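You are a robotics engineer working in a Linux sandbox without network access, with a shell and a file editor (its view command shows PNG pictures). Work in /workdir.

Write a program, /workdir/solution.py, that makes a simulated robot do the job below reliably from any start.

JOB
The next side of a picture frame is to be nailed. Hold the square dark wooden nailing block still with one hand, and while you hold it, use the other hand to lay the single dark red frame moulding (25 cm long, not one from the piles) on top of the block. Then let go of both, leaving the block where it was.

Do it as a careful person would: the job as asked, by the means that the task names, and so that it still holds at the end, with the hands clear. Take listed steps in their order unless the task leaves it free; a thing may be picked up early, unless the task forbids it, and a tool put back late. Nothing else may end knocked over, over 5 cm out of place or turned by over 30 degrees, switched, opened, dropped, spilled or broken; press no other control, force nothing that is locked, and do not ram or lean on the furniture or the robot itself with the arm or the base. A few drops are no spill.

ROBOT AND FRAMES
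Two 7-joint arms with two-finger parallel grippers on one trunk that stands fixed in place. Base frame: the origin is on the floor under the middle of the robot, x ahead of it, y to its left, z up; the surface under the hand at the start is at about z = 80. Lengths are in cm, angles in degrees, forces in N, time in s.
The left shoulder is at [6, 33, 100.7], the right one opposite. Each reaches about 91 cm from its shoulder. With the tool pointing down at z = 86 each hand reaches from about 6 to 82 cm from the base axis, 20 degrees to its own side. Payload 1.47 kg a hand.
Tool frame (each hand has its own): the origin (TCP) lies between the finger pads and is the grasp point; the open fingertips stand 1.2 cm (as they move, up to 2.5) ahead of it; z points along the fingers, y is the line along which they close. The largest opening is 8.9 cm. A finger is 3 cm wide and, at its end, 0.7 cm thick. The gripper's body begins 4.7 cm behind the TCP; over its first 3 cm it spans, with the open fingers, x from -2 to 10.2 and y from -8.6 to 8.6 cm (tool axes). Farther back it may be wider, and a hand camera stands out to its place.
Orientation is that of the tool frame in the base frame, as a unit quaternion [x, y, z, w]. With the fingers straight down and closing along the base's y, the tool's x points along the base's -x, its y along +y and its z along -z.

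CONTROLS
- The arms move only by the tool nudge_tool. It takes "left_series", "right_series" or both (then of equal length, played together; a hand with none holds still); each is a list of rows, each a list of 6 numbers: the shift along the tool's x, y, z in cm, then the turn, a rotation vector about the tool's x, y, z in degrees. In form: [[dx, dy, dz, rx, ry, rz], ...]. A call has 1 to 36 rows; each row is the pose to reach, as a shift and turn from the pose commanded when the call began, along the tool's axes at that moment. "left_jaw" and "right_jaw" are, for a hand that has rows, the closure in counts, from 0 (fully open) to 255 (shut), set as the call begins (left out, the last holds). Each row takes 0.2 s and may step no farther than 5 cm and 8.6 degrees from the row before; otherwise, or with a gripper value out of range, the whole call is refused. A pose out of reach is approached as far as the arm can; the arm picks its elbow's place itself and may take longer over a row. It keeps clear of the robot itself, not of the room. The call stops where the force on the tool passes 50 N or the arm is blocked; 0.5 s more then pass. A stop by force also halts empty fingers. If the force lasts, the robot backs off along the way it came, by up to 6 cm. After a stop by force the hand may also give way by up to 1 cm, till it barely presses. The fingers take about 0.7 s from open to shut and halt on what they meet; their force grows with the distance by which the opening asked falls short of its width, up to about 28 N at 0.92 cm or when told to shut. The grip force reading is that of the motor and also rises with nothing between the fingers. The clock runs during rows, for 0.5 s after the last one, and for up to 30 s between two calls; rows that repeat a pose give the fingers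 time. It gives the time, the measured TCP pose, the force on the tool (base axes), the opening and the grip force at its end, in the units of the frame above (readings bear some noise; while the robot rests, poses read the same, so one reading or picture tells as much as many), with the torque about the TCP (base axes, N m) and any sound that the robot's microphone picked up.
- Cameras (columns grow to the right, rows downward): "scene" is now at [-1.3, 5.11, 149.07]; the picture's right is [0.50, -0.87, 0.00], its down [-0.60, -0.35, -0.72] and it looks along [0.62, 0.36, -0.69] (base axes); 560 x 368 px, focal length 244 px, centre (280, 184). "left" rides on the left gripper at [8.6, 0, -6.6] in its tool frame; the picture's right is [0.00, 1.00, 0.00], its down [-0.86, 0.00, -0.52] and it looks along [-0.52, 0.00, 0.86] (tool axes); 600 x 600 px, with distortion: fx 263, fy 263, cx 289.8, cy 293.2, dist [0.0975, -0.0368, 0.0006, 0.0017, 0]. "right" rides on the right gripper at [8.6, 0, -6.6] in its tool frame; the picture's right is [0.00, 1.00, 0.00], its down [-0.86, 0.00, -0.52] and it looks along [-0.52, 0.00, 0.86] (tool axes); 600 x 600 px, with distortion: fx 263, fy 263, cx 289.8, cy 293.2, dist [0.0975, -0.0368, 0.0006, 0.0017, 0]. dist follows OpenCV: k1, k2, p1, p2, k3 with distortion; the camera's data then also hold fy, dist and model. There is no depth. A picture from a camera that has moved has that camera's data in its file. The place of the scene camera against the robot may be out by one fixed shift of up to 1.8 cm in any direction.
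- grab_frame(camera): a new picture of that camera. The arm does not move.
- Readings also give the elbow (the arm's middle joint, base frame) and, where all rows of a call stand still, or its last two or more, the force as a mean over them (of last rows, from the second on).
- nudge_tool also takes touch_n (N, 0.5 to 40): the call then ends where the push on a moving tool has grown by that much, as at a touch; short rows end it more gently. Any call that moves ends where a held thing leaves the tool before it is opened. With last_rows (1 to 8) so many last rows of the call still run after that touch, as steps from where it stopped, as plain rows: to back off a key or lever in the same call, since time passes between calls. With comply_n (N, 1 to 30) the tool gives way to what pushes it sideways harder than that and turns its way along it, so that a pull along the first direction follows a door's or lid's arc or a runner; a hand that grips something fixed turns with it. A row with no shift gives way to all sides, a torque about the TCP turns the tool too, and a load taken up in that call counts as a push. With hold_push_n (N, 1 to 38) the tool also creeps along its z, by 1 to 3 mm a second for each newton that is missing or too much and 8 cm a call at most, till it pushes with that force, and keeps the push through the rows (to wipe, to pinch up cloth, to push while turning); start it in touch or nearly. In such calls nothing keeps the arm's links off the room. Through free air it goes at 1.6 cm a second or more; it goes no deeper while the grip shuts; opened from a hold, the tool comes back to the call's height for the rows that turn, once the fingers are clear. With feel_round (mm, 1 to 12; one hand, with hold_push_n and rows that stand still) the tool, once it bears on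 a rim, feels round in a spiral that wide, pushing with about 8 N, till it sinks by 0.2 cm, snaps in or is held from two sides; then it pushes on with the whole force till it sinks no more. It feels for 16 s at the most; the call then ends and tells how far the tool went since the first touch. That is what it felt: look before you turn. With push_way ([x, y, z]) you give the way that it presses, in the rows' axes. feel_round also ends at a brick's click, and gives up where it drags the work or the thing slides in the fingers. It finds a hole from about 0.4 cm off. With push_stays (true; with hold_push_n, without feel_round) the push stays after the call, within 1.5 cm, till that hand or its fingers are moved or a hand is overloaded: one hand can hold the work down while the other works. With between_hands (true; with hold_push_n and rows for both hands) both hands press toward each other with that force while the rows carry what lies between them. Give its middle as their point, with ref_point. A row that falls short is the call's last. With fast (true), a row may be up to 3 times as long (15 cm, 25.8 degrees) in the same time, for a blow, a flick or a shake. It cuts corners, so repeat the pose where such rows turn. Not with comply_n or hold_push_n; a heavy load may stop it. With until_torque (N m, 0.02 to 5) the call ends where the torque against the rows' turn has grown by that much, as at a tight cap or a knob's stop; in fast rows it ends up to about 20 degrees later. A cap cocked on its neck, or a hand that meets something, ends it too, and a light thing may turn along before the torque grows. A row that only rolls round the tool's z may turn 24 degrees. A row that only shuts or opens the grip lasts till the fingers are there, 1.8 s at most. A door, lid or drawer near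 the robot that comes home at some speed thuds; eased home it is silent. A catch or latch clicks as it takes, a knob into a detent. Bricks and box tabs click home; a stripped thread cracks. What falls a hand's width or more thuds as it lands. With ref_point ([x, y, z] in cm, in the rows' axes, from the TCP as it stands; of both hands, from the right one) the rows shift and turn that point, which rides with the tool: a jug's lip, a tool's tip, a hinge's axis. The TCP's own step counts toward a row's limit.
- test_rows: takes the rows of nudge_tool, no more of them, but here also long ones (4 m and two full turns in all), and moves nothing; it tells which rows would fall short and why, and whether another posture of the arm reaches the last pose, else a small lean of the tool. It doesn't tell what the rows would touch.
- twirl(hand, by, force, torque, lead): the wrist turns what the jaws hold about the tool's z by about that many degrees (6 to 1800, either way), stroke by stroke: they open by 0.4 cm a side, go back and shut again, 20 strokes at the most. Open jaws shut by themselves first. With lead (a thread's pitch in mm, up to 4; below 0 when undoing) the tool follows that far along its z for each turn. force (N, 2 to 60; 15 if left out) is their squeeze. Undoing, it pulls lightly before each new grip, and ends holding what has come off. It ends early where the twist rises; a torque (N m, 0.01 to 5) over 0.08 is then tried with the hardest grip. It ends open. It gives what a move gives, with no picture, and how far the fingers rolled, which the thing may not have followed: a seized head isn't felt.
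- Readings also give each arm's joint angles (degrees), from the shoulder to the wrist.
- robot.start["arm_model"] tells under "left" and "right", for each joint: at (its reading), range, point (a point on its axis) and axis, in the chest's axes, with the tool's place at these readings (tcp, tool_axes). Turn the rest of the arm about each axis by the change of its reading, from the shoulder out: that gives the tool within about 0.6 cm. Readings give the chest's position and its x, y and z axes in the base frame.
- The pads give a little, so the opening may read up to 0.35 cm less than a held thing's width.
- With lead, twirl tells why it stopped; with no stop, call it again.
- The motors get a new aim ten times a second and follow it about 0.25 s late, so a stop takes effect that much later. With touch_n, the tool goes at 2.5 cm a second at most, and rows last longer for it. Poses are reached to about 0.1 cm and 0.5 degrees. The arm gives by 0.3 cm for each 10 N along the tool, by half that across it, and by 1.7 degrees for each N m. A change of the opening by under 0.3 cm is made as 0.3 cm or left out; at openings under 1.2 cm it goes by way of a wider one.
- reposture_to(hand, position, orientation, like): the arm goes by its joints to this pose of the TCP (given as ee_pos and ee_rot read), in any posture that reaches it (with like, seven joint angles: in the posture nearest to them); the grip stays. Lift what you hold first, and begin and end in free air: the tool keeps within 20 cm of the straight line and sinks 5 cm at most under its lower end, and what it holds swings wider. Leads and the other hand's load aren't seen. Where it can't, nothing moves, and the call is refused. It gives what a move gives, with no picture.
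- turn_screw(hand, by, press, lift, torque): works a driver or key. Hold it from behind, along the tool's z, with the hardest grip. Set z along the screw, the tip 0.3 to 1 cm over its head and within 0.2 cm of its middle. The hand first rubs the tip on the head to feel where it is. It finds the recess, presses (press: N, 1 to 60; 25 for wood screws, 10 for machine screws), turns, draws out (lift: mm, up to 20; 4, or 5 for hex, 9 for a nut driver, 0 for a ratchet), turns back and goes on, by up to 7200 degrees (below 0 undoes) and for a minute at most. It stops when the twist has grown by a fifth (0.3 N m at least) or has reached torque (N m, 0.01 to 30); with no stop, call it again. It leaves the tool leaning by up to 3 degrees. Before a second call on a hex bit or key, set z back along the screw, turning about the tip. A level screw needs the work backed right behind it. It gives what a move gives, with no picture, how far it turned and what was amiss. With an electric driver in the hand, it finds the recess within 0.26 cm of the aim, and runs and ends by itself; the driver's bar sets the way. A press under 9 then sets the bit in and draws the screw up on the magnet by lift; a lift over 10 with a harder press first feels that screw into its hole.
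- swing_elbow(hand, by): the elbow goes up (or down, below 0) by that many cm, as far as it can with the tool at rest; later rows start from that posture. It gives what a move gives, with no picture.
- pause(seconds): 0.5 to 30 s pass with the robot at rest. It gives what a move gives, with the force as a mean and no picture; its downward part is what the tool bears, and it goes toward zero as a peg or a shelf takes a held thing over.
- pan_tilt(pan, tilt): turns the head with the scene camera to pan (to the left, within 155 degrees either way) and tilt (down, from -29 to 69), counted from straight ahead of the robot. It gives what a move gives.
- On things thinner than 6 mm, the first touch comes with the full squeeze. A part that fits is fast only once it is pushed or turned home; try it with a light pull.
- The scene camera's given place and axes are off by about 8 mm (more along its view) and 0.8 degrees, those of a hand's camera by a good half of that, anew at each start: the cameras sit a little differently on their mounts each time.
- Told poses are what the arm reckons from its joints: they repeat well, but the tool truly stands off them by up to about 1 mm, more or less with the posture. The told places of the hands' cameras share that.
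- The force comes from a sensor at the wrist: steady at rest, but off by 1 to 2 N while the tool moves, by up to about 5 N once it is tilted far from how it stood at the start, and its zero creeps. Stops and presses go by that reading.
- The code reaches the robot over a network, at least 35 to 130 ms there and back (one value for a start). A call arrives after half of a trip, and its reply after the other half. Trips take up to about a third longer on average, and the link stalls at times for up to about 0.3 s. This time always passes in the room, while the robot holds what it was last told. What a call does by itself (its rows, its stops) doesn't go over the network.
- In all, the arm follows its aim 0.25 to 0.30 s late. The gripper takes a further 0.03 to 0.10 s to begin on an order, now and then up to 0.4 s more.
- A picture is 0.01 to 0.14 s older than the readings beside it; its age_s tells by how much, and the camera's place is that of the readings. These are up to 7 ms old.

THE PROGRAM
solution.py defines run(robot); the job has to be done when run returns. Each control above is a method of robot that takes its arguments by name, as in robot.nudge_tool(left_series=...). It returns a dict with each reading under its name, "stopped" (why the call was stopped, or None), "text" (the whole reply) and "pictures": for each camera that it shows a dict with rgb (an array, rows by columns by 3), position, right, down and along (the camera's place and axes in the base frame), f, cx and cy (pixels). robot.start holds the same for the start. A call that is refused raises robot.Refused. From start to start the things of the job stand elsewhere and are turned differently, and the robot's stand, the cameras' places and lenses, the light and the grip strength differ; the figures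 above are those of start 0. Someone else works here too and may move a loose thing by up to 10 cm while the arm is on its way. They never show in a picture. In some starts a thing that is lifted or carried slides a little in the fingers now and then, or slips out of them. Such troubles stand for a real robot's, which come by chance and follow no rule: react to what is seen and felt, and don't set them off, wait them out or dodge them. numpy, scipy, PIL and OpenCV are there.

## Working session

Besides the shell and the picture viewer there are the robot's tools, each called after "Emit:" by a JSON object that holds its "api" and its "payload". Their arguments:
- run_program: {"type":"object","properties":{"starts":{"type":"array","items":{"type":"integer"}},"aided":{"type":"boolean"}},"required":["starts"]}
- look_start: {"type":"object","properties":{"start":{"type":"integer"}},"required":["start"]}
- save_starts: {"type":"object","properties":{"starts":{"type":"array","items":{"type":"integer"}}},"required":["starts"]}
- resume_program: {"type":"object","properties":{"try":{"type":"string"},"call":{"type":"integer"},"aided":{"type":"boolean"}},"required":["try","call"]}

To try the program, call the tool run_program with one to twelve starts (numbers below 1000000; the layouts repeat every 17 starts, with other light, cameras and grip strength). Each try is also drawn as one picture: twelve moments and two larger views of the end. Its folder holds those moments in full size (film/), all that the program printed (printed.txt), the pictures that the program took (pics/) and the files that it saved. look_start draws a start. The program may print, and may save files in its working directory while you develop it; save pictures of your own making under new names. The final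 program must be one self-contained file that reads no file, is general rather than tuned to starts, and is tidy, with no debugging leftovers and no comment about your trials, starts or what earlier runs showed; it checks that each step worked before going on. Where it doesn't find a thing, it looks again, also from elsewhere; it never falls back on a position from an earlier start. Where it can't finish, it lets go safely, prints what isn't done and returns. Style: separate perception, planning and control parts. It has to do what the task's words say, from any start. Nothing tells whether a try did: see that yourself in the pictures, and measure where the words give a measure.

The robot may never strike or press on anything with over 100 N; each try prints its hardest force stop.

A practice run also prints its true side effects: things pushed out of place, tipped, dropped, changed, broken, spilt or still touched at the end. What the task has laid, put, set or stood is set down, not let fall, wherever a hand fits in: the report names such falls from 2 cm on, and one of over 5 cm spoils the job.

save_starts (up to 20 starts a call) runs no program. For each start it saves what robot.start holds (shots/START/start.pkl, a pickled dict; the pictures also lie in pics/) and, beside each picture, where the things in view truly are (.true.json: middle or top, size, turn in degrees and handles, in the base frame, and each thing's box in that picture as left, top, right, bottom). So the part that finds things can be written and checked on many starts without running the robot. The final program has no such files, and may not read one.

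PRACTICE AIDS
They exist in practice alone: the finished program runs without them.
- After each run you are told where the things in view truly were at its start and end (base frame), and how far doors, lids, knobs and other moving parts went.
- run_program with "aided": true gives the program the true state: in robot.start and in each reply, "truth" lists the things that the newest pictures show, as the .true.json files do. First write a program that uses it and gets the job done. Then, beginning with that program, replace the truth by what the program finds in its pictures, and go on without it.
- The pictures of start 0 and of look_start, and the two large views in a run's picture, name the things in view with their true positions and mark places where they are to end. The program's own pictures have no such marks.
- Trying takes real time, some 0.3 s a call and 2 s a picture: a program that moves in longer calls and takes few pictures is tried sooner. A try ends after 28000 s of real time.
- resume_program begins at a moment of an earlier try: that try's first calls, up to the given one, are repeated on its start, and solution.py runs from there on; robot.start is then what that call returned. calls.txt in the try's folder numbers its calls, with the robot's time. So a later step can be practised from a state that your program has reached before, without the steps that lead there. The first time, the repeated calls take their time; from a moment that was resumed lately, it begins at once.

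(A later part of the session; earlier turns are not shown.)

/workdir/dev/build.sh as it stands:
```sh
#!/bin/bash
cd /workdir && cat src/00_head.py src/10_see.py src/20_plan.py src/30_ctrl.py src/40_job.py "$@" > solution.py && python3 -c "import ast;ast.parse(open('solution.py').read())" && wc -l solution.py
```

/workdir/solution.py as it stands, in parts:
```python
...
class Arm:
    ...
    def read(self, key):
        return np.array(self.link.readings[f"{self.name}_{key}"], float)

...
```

```bash
cd /workdir; sed -n 900,1320p solution.py
```

```text
        centres, radii = hand_spheres(self.pose, self.opening)
        forearm = np.linspace(*self.joint_places()[[3, 5]], 7)
        return np.vstack([centres, forearm]), np.append(radii, [FOREARM_RADIUS] * len(forearm))

    def is_at(self, pose, distance=0.6, turn=2.5):
        error = self.pose - pose
        return np.linalg.norm(error[:3]) < distance and np.linalg.norm(error[3:]) < turn

    def is_twisted(self):
        """Whether the shoulder or the wrist has flipped over, which brings joints near their stops."""
        joints = self.read("joint angles")
        return np.abs(joints[[0, 2, 4]]).max() > 100 or joints[5] < 0

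    def rows_to(self, poses):
        axes = self.axes
        turns = Rotation.from_matrix(axes.T @ tool_axes(poses)).as_rotvec(degrees=True)
        return np.hstack([(poses[:, :3] - self.position) @ axes, turns]).tolist()

    def can_follow(self, way):
        rows = self.rows_to(interpolate([self.pose, *way], 15.0, 45.0)[:MAX_ROWS])
        with suppress(self.robot.Refused):
            return "every row is in reach" in self.robot.test_rows(**{f"{self.name}_series": rows})["text"]
        return False

    def send(self, rows, opening=None, **options):
        if opening is not None:
            options[f"{self.name}_jaw"] = int(round(255 * (1 - opening / FULL_OPENING)))
        return self.link.act(self.robot.nudge_tool, **{f"{self.name}_series": rows}, **options)

    def follow(self, way, step, turn, **options):
        """Runs along the waypoints as far as they are in reach; tells why the arm was stopped, or None."""
        poses = interpolate([self.pose, *way], step, turn)
        for part in np.array_split(poses, -(-len(poses) // MAX_ROWS)):
            self.winding = (part[:, 3].min() + part[:, 3].max()) / 2
            stopped = self.send(self.rows_to(part), **options)
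            if stopped or not self.is_at(part[-1], *NEARLY):
                return stopped
        return None

    def move(self, *way, step=3.5, turn=7.0, exact=True, **options):
        """Goes through free air and checks that the hand was not stopped and, if exact, has arrived."""
        stopped = self.follow(way, step, turn, **options)
        if not stopped and not self.is_at(way[-1]) and self.is_at(way[-1], *NEARLY):
            stopped = self.follow(way[-1:], step, turn)
        if stopped or (exact and not self.is_at(way[-1])):
            raise Trouble(f"the {self.name} hand did not arrive: {stopped or 'it fell short'}")

    def untwist(self, pose):
        """Goes by the joints into the easy posture at a pose high over the bench."""
        self.link.act(self.robot.reposture_to, hand=self.name, position=pose[:3].tolist(),
                      orientation=Rotation.from_matrix(tool_axes(pose)).as_quat().tolist(), like=EASY_JOINTS)
        self.winding = pose[3]

    def rise_to(self, level):
        """Lifts the fingertips straight up to a level, as far as the arm reaches."""
        if self.tip_level < level - 0.2:
            self.follow([raised(self.pose, level - self.tip_level)], 1.0, 2.0)

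    def draw_back(self, distance):
        self.follow([shifted(self.pose, -distance * self.axes[:, 2])], 0.6, 2.0)

    def lower(self, pose, force):
        """Goes slowly towards the pose; tells whether the move ended before it, as at a touch."""
        return self.follow([pose], 0.4, 2.0, touch_n=force) is not None

    def set_opening(self, opening):
        self.send([[0.0] * 6] * 4, opening=opening)

    def press(self, force, slide=(0.0, 0.0), **options):
        """Presses straight down, sliding over the surface meanwhile if told to."""
        rows = np.outer(np.linspace(0, 1, 10), [*([*slide, 0.0] @ self.axes), 0, 0, 0])
        self.send(rows.tolist(), hold_push_n=force, push_way=(-self.axes[2]).tolist(), **options)


# ----------------------------------------------------------------------------- the job

ROUNDS, TRIES, LOOKS = 3, 12, 4
HOLD_FORCE, DRAG_FORCE = 12.0, 6.0
SQUEEZE = 0.5
TRAVEL_LEVEL = BLOCK_HEIGHT + STRIP_WIDTH + 1.0
SEARCH_PLACES = np.array([(62.0, 26.0), (82.0, 18.0), (50.0, 16.0), (64.0, 40.0)])


class Job:
    """The steps of the job; each one checks its own outcome and raises Trouble if it is bad."""

    def __init__(self, robot):
        link = Link(robot)
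        self.arms = Arm(link, "left"), Arm(link, "right")
        self.partner = dict(zip(self.arms, self.arms[::-1]))
        self.cameras = {arm: Camera(arm, self.partner[arm]) for arm in self.arms}
        self.heights = HeightMap()
        self.holder = self.layer = None
        self.block = self.strip = None
        self.tumbled = False
        self.called_off = None
        self.idle_force = self.grip_width = None
        self.under_way = None

    # Getting about and looking

    def around(self, arm):
        return Surroundings(arm.shape, self.partner[arm].spheres(), self.heights.gaps(self.block, self.strip))

    def way_to(self, arm, goal):
        """The clearest way for an open hand that its arm can follow, or else the clearest of all."""
        routes = self.around(arm).routes(arm.pose, goal, FULL_OPENING)
        return next((way for _, way in cheapest(routes) if arm.can_follow(way)), routes[0][1])

    def travel(self, arm, goal, exact=True):
        """Lifts an empty hand out of the work, opens it and takes it to the goal."""
        arm.rise_to(TABLE_Z + TRAVEL_LEVEL)
        if not arm.is_at(goal) or arm.opening < FULL_OPENING - 0.2:
            arm.move(*self.way_to(arm, goal), exact=exact, opening=FULL_OPENING)

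    def park(self, arm):
        """Takes a hand high up on its own side, and gives that pose."""
        pose = plan_look(self.around(arm), SEARCH_PLACES[0] * [1, arm.shape.side])
        self.travel(arm, pose, exact=False)
        return pose

    def look_at(self, arm, xy):
        pose = plan_look(self.around(arm), xy)
        self.travel(arm, pose, exact=False)
        if arm.is_twisted():
            parked = self.park(arm)
            with suppress(Trouble):
                arm.untwist(parked)
            self.travel(arm, pose, exact=False)
        view = self.cameras[arm].look()
        self.heights.add(view)
        return view

    def search(self, arms, name, find, likely=None):
        """Looks at the likely place, then at one place after another, till the thing is found."""
        rounds = [[(arm, place * [1, arm.shape.side]) for arm in arms] for place in SEARCH_PLACES]
        if likely is not None:
            rounds.insert(0, [(arms[0], likely)])
        for looks in rounds:
            found = best_of([find(self.look_at(arm, place)) for arm, place in looks])
            if found:
                return found
        raise Trouble(f"the {name} was not found")

    def strip_nearby(self, view):
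        return self.strip and find_strip(view, self.block, self.strip, self.tumbled)

    def strip_anywhere(self, view):
        return self.strip_nearby(view) or find_strip(view, self.block)

    def search_strip(self):
        self.strip = self.search([self.layer], "moulding", self.strip_anywhere, self.strip.xy)

    def survey(self):
        """Finds both things; the hand on the moulding's side is to lay it."""
        arms = sorted(self.arms, key=lambda arm: abs(arm.position[1]))
        self.block = self.search(arms, "block", find_block)
        self.strip = self.search(arms, "moulding", self.strip_anywhere)
        if self.layer is None:
            self.layer = max(arms, key=lambda arm: arm.shape.side * (self.strip.xy[1] - self.block.xy[1]))
            self.holder = self.partner[self.layer]
        self.park(self.layer)
        self.block = self.search([self.holder], "block", find_block, self.block.xy)
        print(f"The block is at {self.block}, the moulding at {self.strip}.")

    # Holding the block

    def choose_hold(self):
        holder = self.holder
        poses = plan_holds(holder.shape, self.layer.shape, self.block, self.strip)
        if not poses:
            raise Trouble("there is no place to hold the block that leaves room for the other hand")
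        return next((pose for pose in poses
                     if holder.can_follow([*self.way_to(holder, hovering(pose)), pose])), poses[0])

    def hold_block(self):
        holder, pose = self.holder, self.choose_hold()
        self.travel(holder, hovering(pose))
        holder.move(raised(pose, 2.5), opening=0)
        holder.set_opening(0)
        self.idle_force = holder.upward_force
        touched = holder.lower(raised(pose, -1.3), 3.0)
        excess = holder.position[2] - pose[2]
        if not touched or excess > 1.2:
            raise Trouble("the fingers did not meet the block's top")
        if abs(excess) > 0.3:
            self.block = replace(self.block, base=self.block.base + excess)
        holder.press(HOLD_FORCE, push_stays=True)
        self.check_hold()
        view = self.look_at(self.layer, (2 * self.block.xy + self.strip.xy) / 3)
        self.block = find_block(view, self.block) or self.block
        if not is_on_top(holder.position[:2], self.block, 1.0):
            raise Trouble("the block is no longer where the fingers were aimed")
        print(f"The {holder.name} hand holds the block.")

    def check_hold(self):
        """Makes sure that the fingers bear on the block's top, pressing anew if they do not."""
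        def is_pressing():
            return self.holder.upward_force - self.idle_force > HOLD_FORCE / 2

        if not is_pressing():
            self.holder.press(HOLD_FORCE, push_stays=True)
        if not is_pressing() or abs(self.holder.tip_level - self.block.base - BLOCK_HEIGHT) > 1.2:
            raise Trouble("the block is not held")

    # Laying the moulding

    def lay_moulding(self):
        for _ in range(TRIES):
            try:
                self.check_hold()
                self.search_strip()
                transfer = self.take(self.approach())
                self.carry(transfer)
                self.set_down(transfer)
                self.search_strip()
                if not is_on_top(self.strip.xy, self.block, 3.5):
                    raise Miss("the moulding does not lie well on the block")
                if transfer.grip.lean and self.strip.on_edge:
                    raise Miss("the moulding may still stand on edge")
                return
            except Miss as miss:
                print(f"Trying again: {miss}.")
        raise Trouble("the moulding could not be laid on the block")

    def approach(self):
        """Gets the open fingers round the moulding, looking at it closely on the way.

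        If the last approach was called off though the moulding has not moved, the sight from above is relied on.
        """
        false_alarm = self.called_off and self.called_off.is_near(self.strip, 3.0, 5.0)
        self.called_off = None if false_alarm else self.strip

        def look():
            return self.strip if false_alarm else self.strip_nearby(self.cameras[self.layer].look())

        transfer = self.hover(look)
        self.straddle(transfer.grip, look)
        self.called_off = None
        return transfer

    def choose_transfer(self):
        layer, room = self.layer, finger_room(self.strip, self.block)
        if room is None:
            self.drag_clear()
            raise Miss("the moulding had to be drawn away from the block first")
        grips = grip_options(layer.shape, self.strip, *room)
        transfers = plan_transfers(self.around(layer), self.block, grips)
        if not transfers:
            raise Trouble("there is no clear way to take the moulding and lay it on the block")
        return next((transfer for transfer in transfers if layer.can_follow(
            [*self.way_to(layer, hovering(transfer.grip.pose)), *transfer.way])), transfers[0])

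    def hover(self, look):
        """Brings the hand over the moulding, following it if it has moved, and gives the plan."""
        for _ in range(LOOKS):
            transfer = self.choose_transfer()
            self.travel(self.layer, hovering(transfer.grip.pose))
            planned, seen = self.strip, look()
            if seen is None:
                break
            self.strip = seen
            if seen.is_near(planned, 1.5, 3.0) and abs(planned.to_local(seen.xy)[1]) < 0.5:
                return transfer
        raise Miss("the moulding is not under the hand")

    def straddle(self, grip, look):
        """Lowers the open fingers either side of the moulding and sees that it has not moved."""
        layer = self.layer
        layer.move(raised(grip.pose, 3.5), opening=grip.opening)
        layer.lower(grip.pose, 4.0)
        if layer.position[2] > grip.pose[2] + 0.4:
            raise Miss("the fingers met something on their way down")
        seen = look()
        if not (seen and seen.is_near(self.strip, 3.0, 10.0)):
            raise Miss("the moulding is not between the fingers")

    def drag_clear(self):
        """Draws the moulding away from the block with the fingertips, to make room for a grip."""
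        layer = self.layer
        pose, slide = plan_drag(self.around(layer), self.strip, self.block)
        self.travel(layer, hovering(pose))
        layer.move(raised(pose, 3.0), opening=0)
        layer.set_opening(0)
        if layer.lower(raised(pose, -1.8), 3.0):
            layer.press(DRAG_FORCE, slide)

    def shut_on_strip(self):
        """Shuts the fingers to feel the moulding's width, then eases the squeeze."""
        layer = self.layer
        layer.set_opening(0)
        self.grip_width = layer.opening
        if not STRIP_HEIGHT - 0.6 < self.grip_width < STRIP_WIDTH + 0.8:
            self.lose_strip("the fingers did not get hold of the moulding")
        layer.set_opening(self.grip_width - SQUEEZE)

    def strip_in_hand(self, pose, load, base):
        return Thing(pose[:2] + load * heading(pose[3]), pose[3], base)

    def take(self, transfer):
        """Grips the moulding. If it is felt to stand on edge, the plan is changed to tip it over."""
        layer, grip = self.layer, transfer.grip
        self.shut_on_strip()
        if self.grip_width > (STRIP_WIDTH + STRIP_HEIGHT) / 2:
            return transfer
        side = back_side(self.cameras[layer].look(), self.strip_in_hand(layer.pose, grip.load, self.strip.base))
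        transfers = plan_transfers(self.around(layer), self.block, [tipping_grip(grip, side)])
        tipping = next((option for option in transfers if layer.can_follow(option.way)), None)
        if tipping is None:
            print("The moulding stands on edge and cannot be tipped over from here.")
            return transfer
        print("The moulding stands on edge; it will be tipped onto its back.")
        layer.set_opening(self.grip_width + 1.0)
        layer.move(tipping.grip.pose, step=0.5)
        self.shut_on_strip()
        return tipping

    def lose_strip(self, failure):
        self.under_way, self.tumbled = None, True
        self.strip = replace(self.strip, xy=self.layer.position[:2])
        self.layer.set_opening(max(self.layer.opening + 1.0, NARROW_OPENING))
        raise Miss(failure)

    def check_grip(self):
        if self.layer.opening < self.grip_width - SQUEEZE * 0.6:
            self.lose_strip("the moulding slipped out of the fingers")

    def carry(self, transfer):
        self.check_grip()
        self.under_way = transfer
        try:
            self.layer.move(transfer.carry[0], step=1.5, turn=4.0)
            self.layer.move(*transfer.carry[1:], step=2.0, turn=6.0)
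        finally:
            self.check_grip()

    def set_down(self, transfer):
        """Lowers the moulding till the held block bears it, and only then lets go of it."""
        layer = self.layer
        self.check_hold()
        for force in (5.0, 10.0):
            touched = layer.lower(raised(transfer.lay, -1.6), force)
            self.check_grip()
            excess = layer.position[2] - transfer.lay[2]
            if excess < 0.8:
                break
        if not touched or excess > 1.6:
            raise Trouble("the moulding did not come down on the block's top")
        self.check_hold()
        self.release()
        self.strip = self.strip_in_hand(transfer.lay, transfer.grip.load, self.block.base + BLOCK_HEIGHT)

    def release(self):
        """Opens the fingers, only a little if one of them is under the moulding, and draws them out."""
        layer = self.layer
        layer.set_opening(self.grip_width + (0.7 if abs(layer.pose[5]) > 10 else 2.0))
        self.under_way = None
        layer.draw_back(6.5)

    # Ending

    def finish(self):
        """Lets go of the block and looks at the result with both hands clear."""
        for arm in (self.layer, self.holder):
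            self.park(arm)
            if arm.tip_level < TABLE_Z + TRAVEL_LEVEL:
                raise Trouble(f"the {arm.name} hand is not clear of the work")
        held = self.block
        self.block = self.search([self.layer], "block", lambda view: find_block(view, held), held.xy)
        self.search_strip()
        if not is_on_top(self.strip.xy, self.block, 2.5):
            raise Trouble("the moulding has not stayed on the block")
        if self.block.is_near(held, 2.5, 10.0):
            print(f"Done: the moulding lies on the block at {self.strip}.")
        else:
            print(f"The moulding lies on the block, but the block has shifted to {self.block}.")

    def put_back(self):
        """Sets the carried moulding down, if possible where it came from."""
        layer, transfer = self.layer, self.under_way
        with suppress(Trouble):
            layer.move(raised(layer.pose, max(transfer.carry[0][2] - layer.position[2], 0)), step=1.5)
            _, way = self.around(layer).routes(layer.pose, transfer.carry[0], STRIP_WIDTH, transfer.grip.load)[0]
            layer.move(*way, step=2.0, turn=6.0)
        with suppress(Trouble):
            layer.lower(raised(layer.pose, self.block.base - layer.tip_level - 0.5), 5.0)
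            self.strip = self.strip_in_hand(layer.pose, transfer.grip.load, self.block.base)
            self.release()
        self.under_way, self.tumbled = None, True

    def let_go_safely(self):
        """Empties the hands and lifts them clear, the one on the block last."""
        if self.under_way:
            self.put_back()
        for arm in sorted(self.arms, key=lambda arm: arm is self.holder):
            with suppress(Trouble):
                self.park(arm)


def run(robot):
    job = Job(robot)
    for _ in range(ROUNDS):
        try:
            job.survey()
            job.hold_block()
            job.lay_moulding()
            job.finish()
            return
        except Trouble as trouble:
            print(f"Trouble: {trouble}.")
            job.let_go_safely()
    print("Not done: the moulding has not been laid on the held block.")
```

```bash
cd /workdir; python3 - <<'E'
for f in ("src/10_see.py","src/20_plan.py"):
    s=open(f).read().rstrip("\n")+"\n\n"
    open(f,"w").write(s)
E
head -c 120 src/20_plan.py | cat -A | head -3; dev/build.sh; grep -n -B3 '^# -----' solution.py; cp solution.py dev/final_candidate.py; md5sum solution.py
```

```text
$
# ----------------------------------------------------------------------------- planning$
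$
1313 solution.py
36-    """The moulding was missed or lost; it can be tried again with the block still held."""
37-
38-
39:# ----------------------------------------------------------------------------- geometry
--
135-        return f"({self.xy[0]:.1f}, {self.xy[1]:.1f}, {self.base:.1f}) at {wrap(self.yaw):.0f} degrees"
136-
137-
138:# ----------------------------------------------------------------------------- perception
--
516-        return View(picture, hidden + ball_parts(*self.other_arm.spheres()), axes @ self.error)
517-
518-
519:# ----------------------------------------------------------------------------- planning
--
826-    return bool(np.all(np.abs(block.to_local(xy) - TOP_MIDDLE) < TOP_HALF - margin))
827-
828-
829:# ----------------------------------------------------------------------------- control
--
973-        self.send(rows.tolist(), hold_push_n=force, push_way=(-self.axes[2]).tolist(), **options)
974-
975-
976:# ----------------------------------------------------------------------------- the job
dfcdfa69602e7a0ffd15657d9fb0069b  solution.py
```

Emit:
{"api": "run_program", "payload": {"starts": [340,341,342,343,344,345,346,347,348], "aided": false}}

```text
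start 340: the program ran to its end; ended at 151 s after 123 calls; force stops 0; side effects: none; picture: runs/022_start340/film.png
truly, at the start (base frame, cm): nailing block middle [55.5, 0.4, 81.8], turned 89.0 degrees; twenty-five centimetre red frame moulding middle [54.0, 37.9, 80.9], turned -87.0 degrees; nailing block top [56.3, 0.4, 83.0], turned 88.0 degrees; red mini drawer middle [74.8, 60.6, 99.6], slid to 0.0 (shut 0.0, open 8.8); blue mini drawer middle [74.8, 60.6, 93.8], slid to -0.0 (shut 0.0, open 8.8); mini drawer tower middle [74.8, 61.2, 91.9], turned -90.0 degrees; green mini drawer middle [74.8, 60.6, 88.0], slid to -0.0 (shut 0.0, open 8.8); pink mini drawer middle [74.8, 60.6, 82.2], slid to -0.0 (shut 0.0, open 8.8); drill speed switch middle [42.3, -43.7, 82.6], slid to 0.0 (shut 0.0, open 1.0)
truly, at the end (base frame, cm): nailing block middle [55.5, 0.4, 81.8], turned 89.0 degrees; twenty-five centimetre red frame moulding middle [58.5, 0.3, 83.9], turned -42.0 degrees; nailing block top [56.3, 0.4, 83.0], turned 88.0 degrees; drill speed switch middle [42.3, -43.7, 82.6], slid to 0.0 (shut 0.0, open 1.0); drill clutch ring middle [48.7, -46.8, 82.5], turned to -0.0 degrees (shut 0.0, open 288.0); drill chuck middle [52.0, -47.0, 82.4], turned to -0.0 degrees (shut 0.0, open 360.0); cordless drill middle [42.3, -51.0, 82.5], turned -3.0 degrees; drill trigger middle [44.8, -50.8, 82.5], slid to -0.0 (shut 0.0, open 0.8); black spacer strip middle [59.9, -53.8, 80.3], turned -161.0 degrees; charcoal picture frame middle [29.4, -52.4, 82.7], turned -92.0 degrees; black spacer strip middle [58.1, -55.5, 80.3], turned -161.0 degrees; black picture frame middle [29.2, -52.2, 80.9], turned -90.0 degrees; black spacer strip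 middle [56.6, -57.1, 80.3], turned -161.0 degrees; front battery catch middle [44.2, -60.2, 82.5], turned to -0.0 degrees (shut 0.0, open 10.0); drill battery middle [41.4, -59.9, 82.5], turned -3.0 degrees; black spacer strip middle [56.1, -58.3, 80.3], turned -161.0 degrees
truly, parts that move: red mini drawer slides from 0 (shut) to 88 (open) mm: 0 at the start, 0 to 0 on the way, 0 at the end; blue mini drawer slides from 0 (shut) to 88 (open) mm: -0 at the start, -0 to -0 on the way, -0 at the end; green mini drawer slides from 0 (shut) to 88 (open) mm: -0 at the start, -0 to -0 on the way, -0 at the end; pink mini drawer slides from 0 (shut) to 88 (open) mm: -0 at the start, -0 to -0 on the way, -0 at the end; drill speed switch slides from 0 (shut) to 10 (open) mm: 0 at the start, 0 to 0 on the way, 0 at the end; drill clutch ring turns from 0 (shut) to 288 (open) degrees: -0 at the start, -0 to -0 on the way, -0 at the end; drill chuck turns from 0 (shut) to 360 (open) degrees: -0 at the start, -0 to -0 on the way, -0 at the end; drill trigger slides from 0 (shut) to 8 (open) mm: -0 at the start, -0 to -0 on the way, -0 at the end
The block is at (55.4, 0.7, 80.0) at -2 degrees, the moulding at (54.1, 37.8, 80.0) at 94 degrees.
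The right hand holds the block.
Trying again: the moulding slipped out of the fingers.
Trying again: the moulding slipped out of the fingers.
Trying again: the moulding slipped out of the fingers.
Trying again: the moulding is not between the fingers.
Done: the moulding lies on the block at (58.7, -0.1, 83.0) at 138 degrees.

start 341: the program ran to its end; ended at 156 s after 127 calls; force stops 0; side effects: none; picture: runs/022_start341/film.png
truly, at the start (base frame, cm): nailing block middle [65.4, 0.8, 81.8], turned -83.0 degrees; twenty-five centimetre red frame moulding middle [52.1, 31.3, 80.9], turned -17.0 degrees; nailing block top [64.6, 0.7, 83.0], turned -84.0 degrees; red mini drawer middle [74.8, 60.6, 99.6], slid to 0.0 (shut 0.0, open 8.8); blue mini drawer middle [74.8, 60.6, 93.8], slid to -0.0 (shut 0.0, open 8.8); drill clutch ring middle [48.7, -46.8, 82.5], turned to -0.0 degrees (shut 0.0, open 288.0)
truly, at the end (base frame, cm): nailing block middle [65.4, 0.8, 81.8], turned -83.0 degrees; twenty-five centimetre red frame moulding middle [66.0, 0.9, 83.9], turned -52.0 degrees; nailing block top [64.6, 0.7, 83.0], turned -84.0 degrees; drill speed switch middle [42.3, -43.7, 82.6], slid to 0.0 (shut 0.0, open 1.0); drill clutch ring middle [48.7, -46.8, 82.5], turned to -0.0 degrees (shut 0.0, open 288.0); drill chuck middle [52.0, -47.0, 82.4], turned to -0.0 degrees (shut 0.0, open 360.0); cordless drill middle [42.3, -51.0, 82.5], turned -3.0 degrees; drill trigger middle [44.8, -50.8, 82.5], slid to -0.0 (shut 0.0, open 0.8); black spacer strip middle [59.9, -53.8, 80.3], turned -161.0 degrees; charcoal picture frame middle [29.4, -52.4, 82.7], turned -92.0 degrees; black spacer strip middle [58.1, -55.5, 80.3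], turned -161.0 degrees; black picture frame middle [29.2, -52.2, 80.9], turned -90.0 degrees; black spacer strip middle [56.6, -57.1, 80.3], turned -161.0 degrees; front battery catch middle [44.2, -60.2, 82.5], turned to -0.0 degrees (shut 0.0, open 10.0); drill battery middle [41.4, -59.9, 82.5], turned -3.0 degrees; black spacer strip middle [56.1, -58.3, 80.3], turned -161.0 degrees
truly, parts that move: red mini drawer slides from 0 (shut) to 88 (open) mm: 0 at the start, 0 to 0 on the way, 0 at the end; blue mini drawer slides from 0 (shut) to 88 (open) mm: -0 at the start, -0 to -0 on the way, -0 at the end; drill clutch ring turns from 0 (shut) to 288 (open) degrees: -0 at the start, -0 to -0 on the way, -0 at the end; drill chuck turns from 0 (shut) to 360 (open) degrees: -0 at the start, -0 to -0 on the way, -0 at the end; drill trigger slides from 0 (shut) to 8 (open) mm: -0 at the start, -0 to -0 on the way, -0 at the end; rear battery catch turns from 0 (shut) to 10 (open) degrees: -0 at the start, -0 to -0 on the way, -0 at the end; front battery catch turns from 0 (shut) to 10 (open) degrees: -0 at the start, -0 to -0 on the way, -0 at the end; green mini drawer slides from 0 (shut) to 88 (open) mm: -0 at the start, -0 to -0 on the way, -0 at the end
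The block is at (65.2, 0.8, 80.0) at -172 degrees, the moulding at (52.3, 31.6, 80.0) at 163 degrees.
The right hand holds the block.
Trying again: the moulding slipped out of the fingers.
Trying again: the moulding slipped out of the fingers.
Trying again: the moulding slipped out of the fingers.
Trying again: the moulding slipped out of the fingers.
Done: the moulding lies on the block at (66.1, 1.2, 83.0) at 128 degrees.

start 342: the program ran to its end; ended at 96 s after 72 calls; force stops 0; side effects: none; picture: runs/022_start342/film.png
truly, at the start (base frame, cm): nailing block middle [74.3, -3.1, 81.8], turned 86.0 degrees; twenty-five centimetre red frame moulding middle [65.7, 15.7, 80.9], turned -3.0 degrees; nailing block top [75.1, -3.2, 83.0], turned 85.0 degrees; drill speed switch middle [42.3, -43.7, 82.6], slid to 0.0 (shut 0.0, open 1.0); drill clutch ring middle [48.7, -46.8, 82.5], turned to -0.0 degrees (shut 0.0, open 288.0); cordless drill middle [42.3, -51.0, 82.5], turned -3.0 degrees; drill chuck middle [52.0, -47.0, 82.4], turned to -0.0 degrees (shut 0.0, open 360.0)
truly, at the end (base frame, cm): nailing block middle [74.3, -3.1, 81.8], turned 86.0 degrees; twenty-five centimetre red frame moulding middle [76.4, -2.0, 83.9], turned -44.0 degrees; nailing block top [75.1, -3.2, 83.0], turned 85.0 degrees; drill speed switch middle [42.3, -43.7, 82.6], slid to 0.0 (shut 0.0, open 1.0); drill clutch ring middle [48.7, -46.8, 82.5], turned to -0.0 degrees (shut 0.0, open 288.0); drill chuck middle [52.0, -47.0, 82.4], turned to -0.0 degrees (shut 0.0, open 360.0); cordless drill middle [42.3, -51.0, 82.5], turned -3.0 degrees; drill trigger middle [44.8, -50.8, 82.5], slid to -0.0 (shut 0.0, open 0.8); black spacer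 strip middle [59.9, -53.8, 80.3], turned -161.0 degrees; charcoal picture frame middle [29.4, -52.4, 82.7], turned -92.0 degrees; black spacer strip middle [58.1, -55.5, 80.3], turned -161.0 degrees; black picture frame middle [29.2, -52.2, 80.9], turned -90.0 degrees; black spacer strip middle [56.6, -57.1, 80.3], turned -161.0 degrees; front battery catch middle [44.2, -60.2, 82.5], turned to -0.0 degrees (shut 0.0, open 10.0); drill battery middle [41.4, -59.9, 82.5], turned -3.0 degrees; black spacer strip middle [56.1, -58.3, 80.3], turned -161.0 degrees
truly, parts that move: drill speed switch slides from 0 (shut) to 10 (open) mm: 0 at the start, 0 to 0 on the way, 0 at the end; drill clutch ring turns from 0 (shut) to 288 (open) degrees: -0 at the start, -0 to -0 on the way, -0 at the end; drill chuck turns from 0 (shut) to 360 (open) degrees: -0 at the start, -0 to -0 on the way, -0 at the end; drill trigger slides from 0 (shut) to 8 (open) mm: -0 at the start, -0 to -0 on the way, -0 at the end; front battery catch turns from 0 (shut) to 10 (open) degrees: -0 at the start, -0 to -0 on the way, -0 at the end; rear battery catch turns from 0 (shut) to 10 (open) degrees: -0 at the start, -0 to -0 on the way, -0 at the end
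The block is at (73.9, -3.2, 80.0) at -4 degrees, the moulding at (66.0, 15.7, 80.0) at 176 degrees.
The right hand holds the block.
Trying again: the moulding slipped out of the fingers.
Done: the moulding lies on the block at (76.5, -2.0, 83.0) at 136 degrees.

start 343: the program ran to its end; ended at 88 s after 58 calls; force stops 0; side effects: none; picture: runs/022_start343/film.png
truly, at the start (base frame, cm): nailing block middle [66.1, -1.6, 81.8], turned -29.0 degrees; twenty-five centimetre red frame moulding middle [63.7, 27.4, 80.9], turned 35.0 degrees; nailing block top [65.7, -2.3, 83.0], turned -30.0 degrees; drill speed switch middle [42.3, -48.7, 82.6], slid to 0.0 (shut 0.0, open 1.0); drill clutch ring middle [48.7, -51.8, 82.5], turned to -0.0 degrees (shut 0.0, open 288.0); drill chuck middle [52.0, -52.0, 82.4], turned to -0.0 degrees (shut 0.0, open 360.0); cordless drill middle [42.3, -56.0, 82.5], turned -3.0 degrees
truly, at the end (base frame, cm): nailing block middle [66.1, -1.6, 81.8], turned -29.0 degrees; twenty-five centimetre red frame moulding middle [66.3, -0.7, 83.9], turned -58.0 degrees; nailing block top [65.7, -2.3, 83.0], turned -30.0 degrees; drill speed switch middle [42.3, -48.7, 82.6], slid to 0.0 (shut 0.0, open 1.0); drill clutch ring middle [48.7, -51.8, 82.5], turned to -0.0 degrees (shut 0.0, open 288.0); drill chuck middle [52.0, -52.0, 82.4], turned to -0.0 degrees (shut 0.0, open 360.0); cordless drill middle [42.3, -56.0, 82.5], turned -3.0 degrees; drill trigger middle [44.8, -55.8, 82.5], slid to -0.0 (shut 0.0, open 0.8)
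truly, parts that move: drill speed switch slides from 0 (shut) to 10 (open) mm: 0 at the start, 0 to 0 on the way, 0 at the end; drill clutch ring turns from 0 (shut) to 288 (open) degrees: -0 at the start, -0 to -0 on the way, -0 at the end; drill chuck turns from 0 (shut) to 360 (open) degrees: -0 at the start, -0 to -0 on the way, -0 at the end; drill trigger slides from 0 (shut) to 8 (open) mm: -0 at the start, -0 to -0 on the way, -0 at the end; red mini drawer slides from 0 (shut) to 88 (open) mm: 0 at the start, 0 to 0 on the way, 0 at the end; blue mini drawer slides from 0 (shut) to 88 (open) mm: -0 at the start, -0 to -0 on the way, -0 at the end; green mini drawer slides from 0 (shut) to 88 (open) mm: -0 at the start, -0 to -0 on the way, -0 at the end; pink mini drawer slides from 0 (shut) to 88 (open) mm: -0 at the start, -0 to -0 on the way, -0 at the end
The block is at (65.9, -1.4, 80.0) at -118 degrees, the moulding at (63.8, 27.4, 80.0) at -146 degrees.
The right hand holds the block.
Done: the moulding lies on the block at (66.6, -1.0, 83.0) at 121 degrees.

start 344: the program ran to its end; ended at 88 s after 59 calls; force stops 0; side effects: none; picture: runs/022_start344/film.png
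truly, at the start (base frame, cm): nailing block middle [78.2, 2.1, 81.8], turned 77.0 degrees; twenty-five centimetre red frame moulding middle [65.2, 36.1, 80.9], turned 139.0 degrees; nailing block top [79.0, 1.9, 83.0], turned 76.0 degrees
truly, at the end (base frame, cm): nailing block middle [78.2, 2.1, 81.8], turned 77.0 degrees; twenty-five centimetre red frame moulding middle [80.5, 3.2, 83.9], turned 128.0 degrees; nailing block top [79.0, 1.9, 83.0], turned 76.0 degrees; drill speed switch middle [47.3, -43.7, 82.6], slid to 0.0 (shut 0.0, open 1.0); drill clutch ring middle [53.7, -46.8, 82.5], turned to -0.0 degrees (shut 0.0, open 288.0); drill chuck middle [57.0, -47.0, 82.4], turned to -0.0 degrees (shut 0.0, open 360.0); cordless drill middle [47.3, -51.0, 82.5], turned -3.0 degrees; drill trigger middle [49.8, -50.8, 82.5], slid to -0.0 (shut 0.0, open 0.8); charcoal picture frame middle [34.4, -52.4, 82.7], turned -92.0 degrees; black picture frame middle [34.2, -52.2, 80.9], turned -90.0 degrees; drill battery middle [46.4, -59.9, 82.5], turned -3.0 degrees; rear battery catch middle [43.5, -59.9, 82.6], turned to -0.0 degrees (shut 0.0, open 10.0); front battery catch middle [49.2, -60.2, 82.5], turned to -0.0 degrees (shut 0.0, open 10.0); black spacer strip middle [64.9, -53.8, 80.3], turned -161.0 degrees; black spacer strip middle [63.1, -55.5, 80.3], turned -161.0 degrees; black spacer strip middle [61.6, -57.1, 80.3], turned -161.0 degrees
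truly, parts that move: drill speed switch slides from 0 (shut) to 10 (open) mm: 0 at the start, 0 to 0 on the way, 0 at the end; drill clutch ring turns from 0 (shut) to 288 (open) degrees: -0 at the start, -0 to -0 on the way, -0 at the end; drill chuck turns from 0 (shut) to 360 (open) degrees: -0 at the start, -0 to -0 on the way, -0 at the end; drill trigger slides from 0 (shut) to 8 (open) mm: -0 at the start, -0 to -0 on the way, -0 at the end; rear battery catch turns from 0 (shut) to 10 (open) degrees: -0 at the start, -0 to -0 on the way, -0 at the end; front battery catch turns from 0 (shut) to 10 (open) degrees: -0 at the start, -0 to -0 on the way, -0 at the end; red mini drawer slides from 0 (shut) to 88 (open) mm: 0 at the start, 0 to 0 on the way, 0 at the end; blue mini drawer slides from 0 (shut) to 88 (open) mm: -0 at the start, -0 to -0 on the way, -0 at the end
The block is at (77.9, 2.2, 80.0) at -12 degrees, the moulding at (65.3, 36.3, 80.0) at -42 degrees.
The right hand holds the block.
Done: the moulding lies on the block at (80.3, 3.5, 83.0) at -53 degrees.

start 345: the program ran to its end; ended at 76 s after 58 calls; force stops 0; side effects: none; picture: runs/022_start345/film.png
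truly, at the start (base frame, cm): nailing block middle [57.8, -13.0, 81.8], turned -152.0 degrees; twenty-five centimetre red frame moulding middle [76.7, 17.6, 80.9], turned 171.0 degrees; nailing block top [57.4, -12.3, 83.0], turned -153.0 degrees; drill speed switch middle [42.3, -43.7, 82.6], slid to 0.0 (shut 0.0, open 1.0); drill clutch ring middle [48.7, -46.8, 82.5], turned to -0.0 degrees (shut 0.0, open 288.0); cordless drill middle [42.3, -51.0, 82.5], turned -3.0 degrees; drill chuck middle [52.0, -47.0, 82.4], turned to -0.0 degrees (shut 0.0, open 360.0); drill trigger middle [44.8, -50.8, 82.5], slid to -0.0 (shut 0.0, open 0.8); charcoal picture frame middle [29.4, -52.4, 82.7], turned -92.0 degrees; black picture frame middle [29.2, -52.2, 80.9], turned -90.0 degrees
truly, at the end (base frame, cm): nailing block middle [57.8, -13.0, 81.8], turned -152.0 degrees; twenty-five centimetre red frame moulding middle [57.8, -10.7, 83.9], turned 159.0 degrees; nailing block top [57.4, -12.3, 83.0], turned -153.0 degrees; drill speed switch middle [42.3, -43.7, 82.6], slid to 0.0 (shut 0.0, open 1.0); drill clutch ring middle [48.7, -46.8, 82.5], turned to -0.0 degrees (shut 0.0, open 288.0); drill chuck middle [52.0, -47.0, 82.4], turned to -0.0 degrees (shut 0.0, open 360.0); cordless drill middle [42.3, -51.0, 82.5], turned -3.0 degrees; drill trigger middle [44.8, -50.8, 82.5], slid to -0.0 (shut 0.0, open 0.8); black spacer strip middle [59.9, -53.8, 80.3], turned -161.0 degrees; charcoal picture frame middle [29.4, -52.4, 82.7], turned -92.0 degrees; black spacer strip middle [58.1, -55.5, 80.3], turned -161.0 degrees; black picture frame middle [29.2, -52.2, 80.9], turned -90.0 degrees; black spacer strip middle [56.6, -57.1, 80.3], turned -161.0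 degrees; front battery catch middle [44.2, -60.2, 82.5], turned to -0.0 degrees (shut 0.0, open 10.0); drill battery middle [41.4, -59.9, 82.5], turned -3.0 degrees; black spacer strip middle [56.1, -58.3, 80.3], turned -161.0 degrees
truly, parts that move: drill speed switch slides from 0 (shut) to 10 (open) mm: 0 at the start, 0 to 0 on the way, 0 at the end; drill clutch ring turns from 0 (shut) to 288 (open) degrees: -0 at the start, -0 to -0 on the way, -0 at the end; drill chuck turns from 0 (shut) to 360 (open) degrees: -0 at the start, -0 to -0 on the way, -0 at the end; drill trigger slides from 0 (shut) to 8 (open) mm: -0 at the start, -0 to -0 on the way, -0 at the end; red mini drawer slides from 0 (shut) to 88 (open) mm: 0 at the start, 0 to 0 on the way, 0 at the end; rear battery catch turns from 0 (shut) to 10 (open) degrees: -0 at the start, -0 to -0 on the way, -0 at the end; front battery catch turns from 0 (shut) to 10 (open) degrees: -0 at the start, -0 to -0 on the way, -0 at the end
The block is at (57.3, -13.3, 80.0) at 119 degrees, the moulding at (76.8, 18.0, 80.0) at -8 degrees.
The right hand holds the block.
Done: the moulding lies on the block at (57.9, -10.5, 83.0) at -21 degrees.

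start 346: the program ran to its end; ended at 102 s after 81 calls; force stops 0; side effects: none; picture: runs/022_start346/film.png
truly, at the start (base frame, cm): nailing block middle [73.3, -2.2, 81.8], turned -101.0 degrees; twenty-five centimetre red frame moulding middle [73.3, 21.0, 80.9], turned 30.0 degrees; nailing block top [72.5, -2.1, 83.0], turned -102.0 degrees; drill speed switch middle [42.3, -43.7, 82.6], slid to 0.0 (shut 0.0, open 1.0); drill clutch ring middle [48.7, -46.8, 82.5], turned to -0.0 degrees (shut 0.0, open 288.0); drill chuck middle [52.0, -47.0, 82.4], turned to -0.0 degrees (shut 0.0, open 360.0); cordless drill middle [42.3, -51.0, 82.5], turned -3.0 degrees; drill trigger middle [44.8, -50.8, 82.5], slid to -0.0 (shut 0.0, open 0.8)
truly, at the end (base frame, cm): nailing block middle [73.3, -2.2, 81.8], turned -101.0 degrees; twenty-five centimetre red frame moulding middle [73.6, -1.9, 83.9], turned -70.0 degrees; nailing block top [72.5, -2.1, 83.0], turned -102.0 degrees; drill speed switch middle [42.3, -43.7, 82.6], slid to 0.0 (shut 0.0, open 1.0); drill clutch ring middle [48.7, -46.8, 82.5], turned to -0.0 degrees (shut 0.0, open 288.0); drill chuck middle [52.0, -47.0, 82.4], turned to -0.0 degrees (shut 0.0, open 360.0); cordless drill middle [42.3, -51.0, 82.5], turned -3.0 degrees; drill trigger middle [44.8, -50.8, 82.5], slid to -0.0 (shut 0.0, open 0.8); black spacer strip middle [59.9, -53.8, 80.3], turned -161.0 degrees; charcoal picture frame middle [29.4, -52.4, 82.7], turned -92.0 degrees; black spacer strip middle [58.1, -55.5, 80.3], turned -161.0 degrees; black picture frame middle [29.2, -52.2, 80.9], turned -90.0 degrees; black spacer strip middle [56.6, -57.1, 80.3], turned -161.0 degrees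; front battery catch middle [44.2, -60.2, 82.5], turned to -0.0 degrees (shut 0.0, open 10.0); drill battery middle [41.4, -59.9, 82.5], turned -3.0 degrees; black spacer strip middle [56.1, -58.3, 80.3], turned -161.0 degrees
truly, parts that move: drill speed switch slides from 0 (shut) to 10 (open) mm: 0 at the start, 0 to 0 on the way, 0 at the end; drill clutch ring turns from 0 (shut) to 288 (open) degrees: -0 at the start, -0 to -0 on the way, -0 at the end; drill chuck turns from 0 (shut) to 360 (open) degrees: -0 at the start, -0 to -0 on the way, -0 at the end; drill trigger slides from 0 (shut) to 8 (open) mm: -0 at the start, -0 to -0 on the way, -0 at the end; rear battery catch turns from 0 (shut) to 10 (open) degrees: -0 at the start, -0 to -0 on the way, -0 at the end; front battery catch turns from 0 (shut) to 10 (open) degrees: -0 at the start, -0 to -0 on the way, -0 at the end; red mini drawer slides from 0 (shut) to 88 (open) mm: 0 at the start, 0 to 0 on the way, 0 at the end; blue mini drawer slides from 0 (shut) to 88 (open) mm: -0 at the start, -0 to -0 on the way, -0 at the end
The block is at (73.0, -2.2, 80.0) at 170 degrees, the moulding at (73.5, 21.0, 80.0) at -150 degrees.
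The right hand holds the block.
Trying again: the moulding slipped out of the fingers.
Done: the moulding lies on the block at (72.6, -1.3, 83.0) at 110 degrees.

start 347: the program ran to its end; ended at 77 s after 53 calls; force stops 0; side effects: none; picture: runs/022_start347/film.png
truly, at the start (base frame, cm): nailing block middle [73.3, -2.7, 81.8], turned -101.0 degrees; twenty-five centimetre red frame moulding middle [72.2, 32.3, 80.9], turned -19.0 degrees; nailing block top [72.5, -2.5, 83.0], turned -102.0 degrees; drill clutch ring middle [48.7, -51.8, 82.5], turned to -0.0 degrees (shut 0.0, open 288.0)
truly, at the end (base frame, cm): nailing block middle [73.3, -2.7, 81.8], turned -101.0 degrees; twenty-five centimetre red frame moulding middle [73.9, -2.7, 83.9], turned -71.0 degrees; nailing block top [72.5, -2.5, 83.0], turned -102.0 degrees; drill speed switch middle [42.3, -48.7, 82.6], slid to 0.0 (shut 0.0, open 1.0); drill clutch ring middle [48.7, -51.8, 82.5], turned to -0.0 degrees (shut 0.0, open 288.0); drill chuck middle [52.0, -52.0, 82.4], turned to -0.0 degrees (shut 0.0, open 360.0); cordless drill middle [42.3, -56.0, 82.5], turned -3.0 degrees; drill trigger middle [44.8, -55.8, 82.5], slid to -0.0 (shut 0.0, open 0.8)
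truly, parts that move: drill clutch ring turns from 0 (shut) to 288 (open) degrees: -0 at the start, -0 to -0 on the way, -0 at the end; drill chuck turns from 0 (shut) to 360 (open) degrees: -0 at the start, -0 to -0 on the way, -0 at the end; drill trigger slides from 0 (shut) to 8 (open) mm: -0 at the start, -0 to -0 on the way, -0 at the end; drill speed switch slides from 0 (shut) to 10 (open) mm: 0 at the start, 0 to 0 on the way, 0 at the end; red mini drawer slides from 0 (shut) to 88 (open) mm: 0 at the start, 0 to 0 on the way, 0 at the end; blue mini drawer slides from 0 (shut) to 88 (open) mm: -0 at the start, -0 to -0 on the way, -0 at the end; green mini drawer slides from 0 (shut) to 88 (open) mm: -0 at the start, -0 to -0 on the way, -0 at the end; pink mini drawer slides from 0 (shut) to 88 (open) mm: -0 at the start, -0 to -0 on the way, -0 at the end
The block is at (73.2, -2.6, 80.0) at 168 degrees, the moulding at (72.4, 32.4, 80.0) at 160 degrees.
The right hand holds the block.
Done: the moulding lies on the block at (73.9, -2.5, 83.0) at 108 degrees.

start 348: the program ran to its end; ended at 131 s after 90 calls; force stops 0; side effects: none; picture: runs/022_start348/film.png
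truly, at the start (base frame, cm): nailing block middle [76.2, -6.9, 81.8], turned -89.0 degrees; twenty-five centimetre red frame moulding middle [67.8, 19.7, 80.9], turned -66.0 degrees; nailing block top [75.4, -6.9, 83.0], turned -90.0 degrees
truly, at the end (base frame, cm): nailing block middle [76.2, -6.9, 81.8], turned -89.0 degrees; twenty-five centimetre red frame moulding middle [73.9, -5.4, 83.9], turned -48.0 degrees; nailing block top [75.4, -6.9, 83.0], turned -90.0 degrees; drill speed switch middle [42.3, -48.7, 82.6], slid to 0.0 (shut 0.0, open 1.0); drill clutch ring middle [48.7, -51.8, 82.5], turned to -0.0 degrees (shut 0.0, open 288.0); drill chuck middle [52.0, -52.0, 82.4], turned to -0.0 degrees (shut 0.0, open 360.0); cordless drill middle [42.3, -56.0, 82.5], turned -3.0 degrees; drill trigger middle [44.8, -55.8, 82.5], slid to -0.0 (shut 0.0, open 0.8); charcoal picture frame middle [29.4, -57.4, 82.7], turned -92.0 degrees
truly, parts that move: drill speed switch slides from 0 (shut) to 10 (open) mm: 0 at the start, 0 to 0 on the way, 0 at the end; drill clutch ring turns from 0 (shut) to 288 (open) degrees: -0 at the start, -0 to -0 on the way, -0 at the end; drill chuck turns from 0 (shut) to 360 (open) degrees: -0 at the start, -0 to -0 on the way, -0 at the end; drill trigger slides from 0 (shut) to 8 (open) mm: -0 at the start, -0 to -0 on the way, -0 at the end; red mini drawer slides from 0 (shut) to 88 (open) mm: 0 at the start, 0 to 0 on the way, 0 at the end; blue mini drawer slides from 0 (shut) to 88 (open) mm: -0 at the start, -0 to -0 on the way, -0 at the end; green mini drawer slides from 0 (shut) to 88 (open) mm: -0 at the start, -0 to -0 on the way, -0 at the end; pink mini drawer slides from 0 (shut) to 88 (open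) mm: -0 at the start, -0 to -0 on the way, -0 at the end
The block is at (76.0, -6.6, 80.0) at -178 degrees, the moulding at (67.9, 19.7, 80.0) at 114 degrees.
The right hand holds the block.
Trying again: the moulding slipped out of the fingers.
Trying again: the moulding is not between the fingers.
Done: the moulding lies on the block at (72.4, -5.0, 83.0) at 132 degrees.
```

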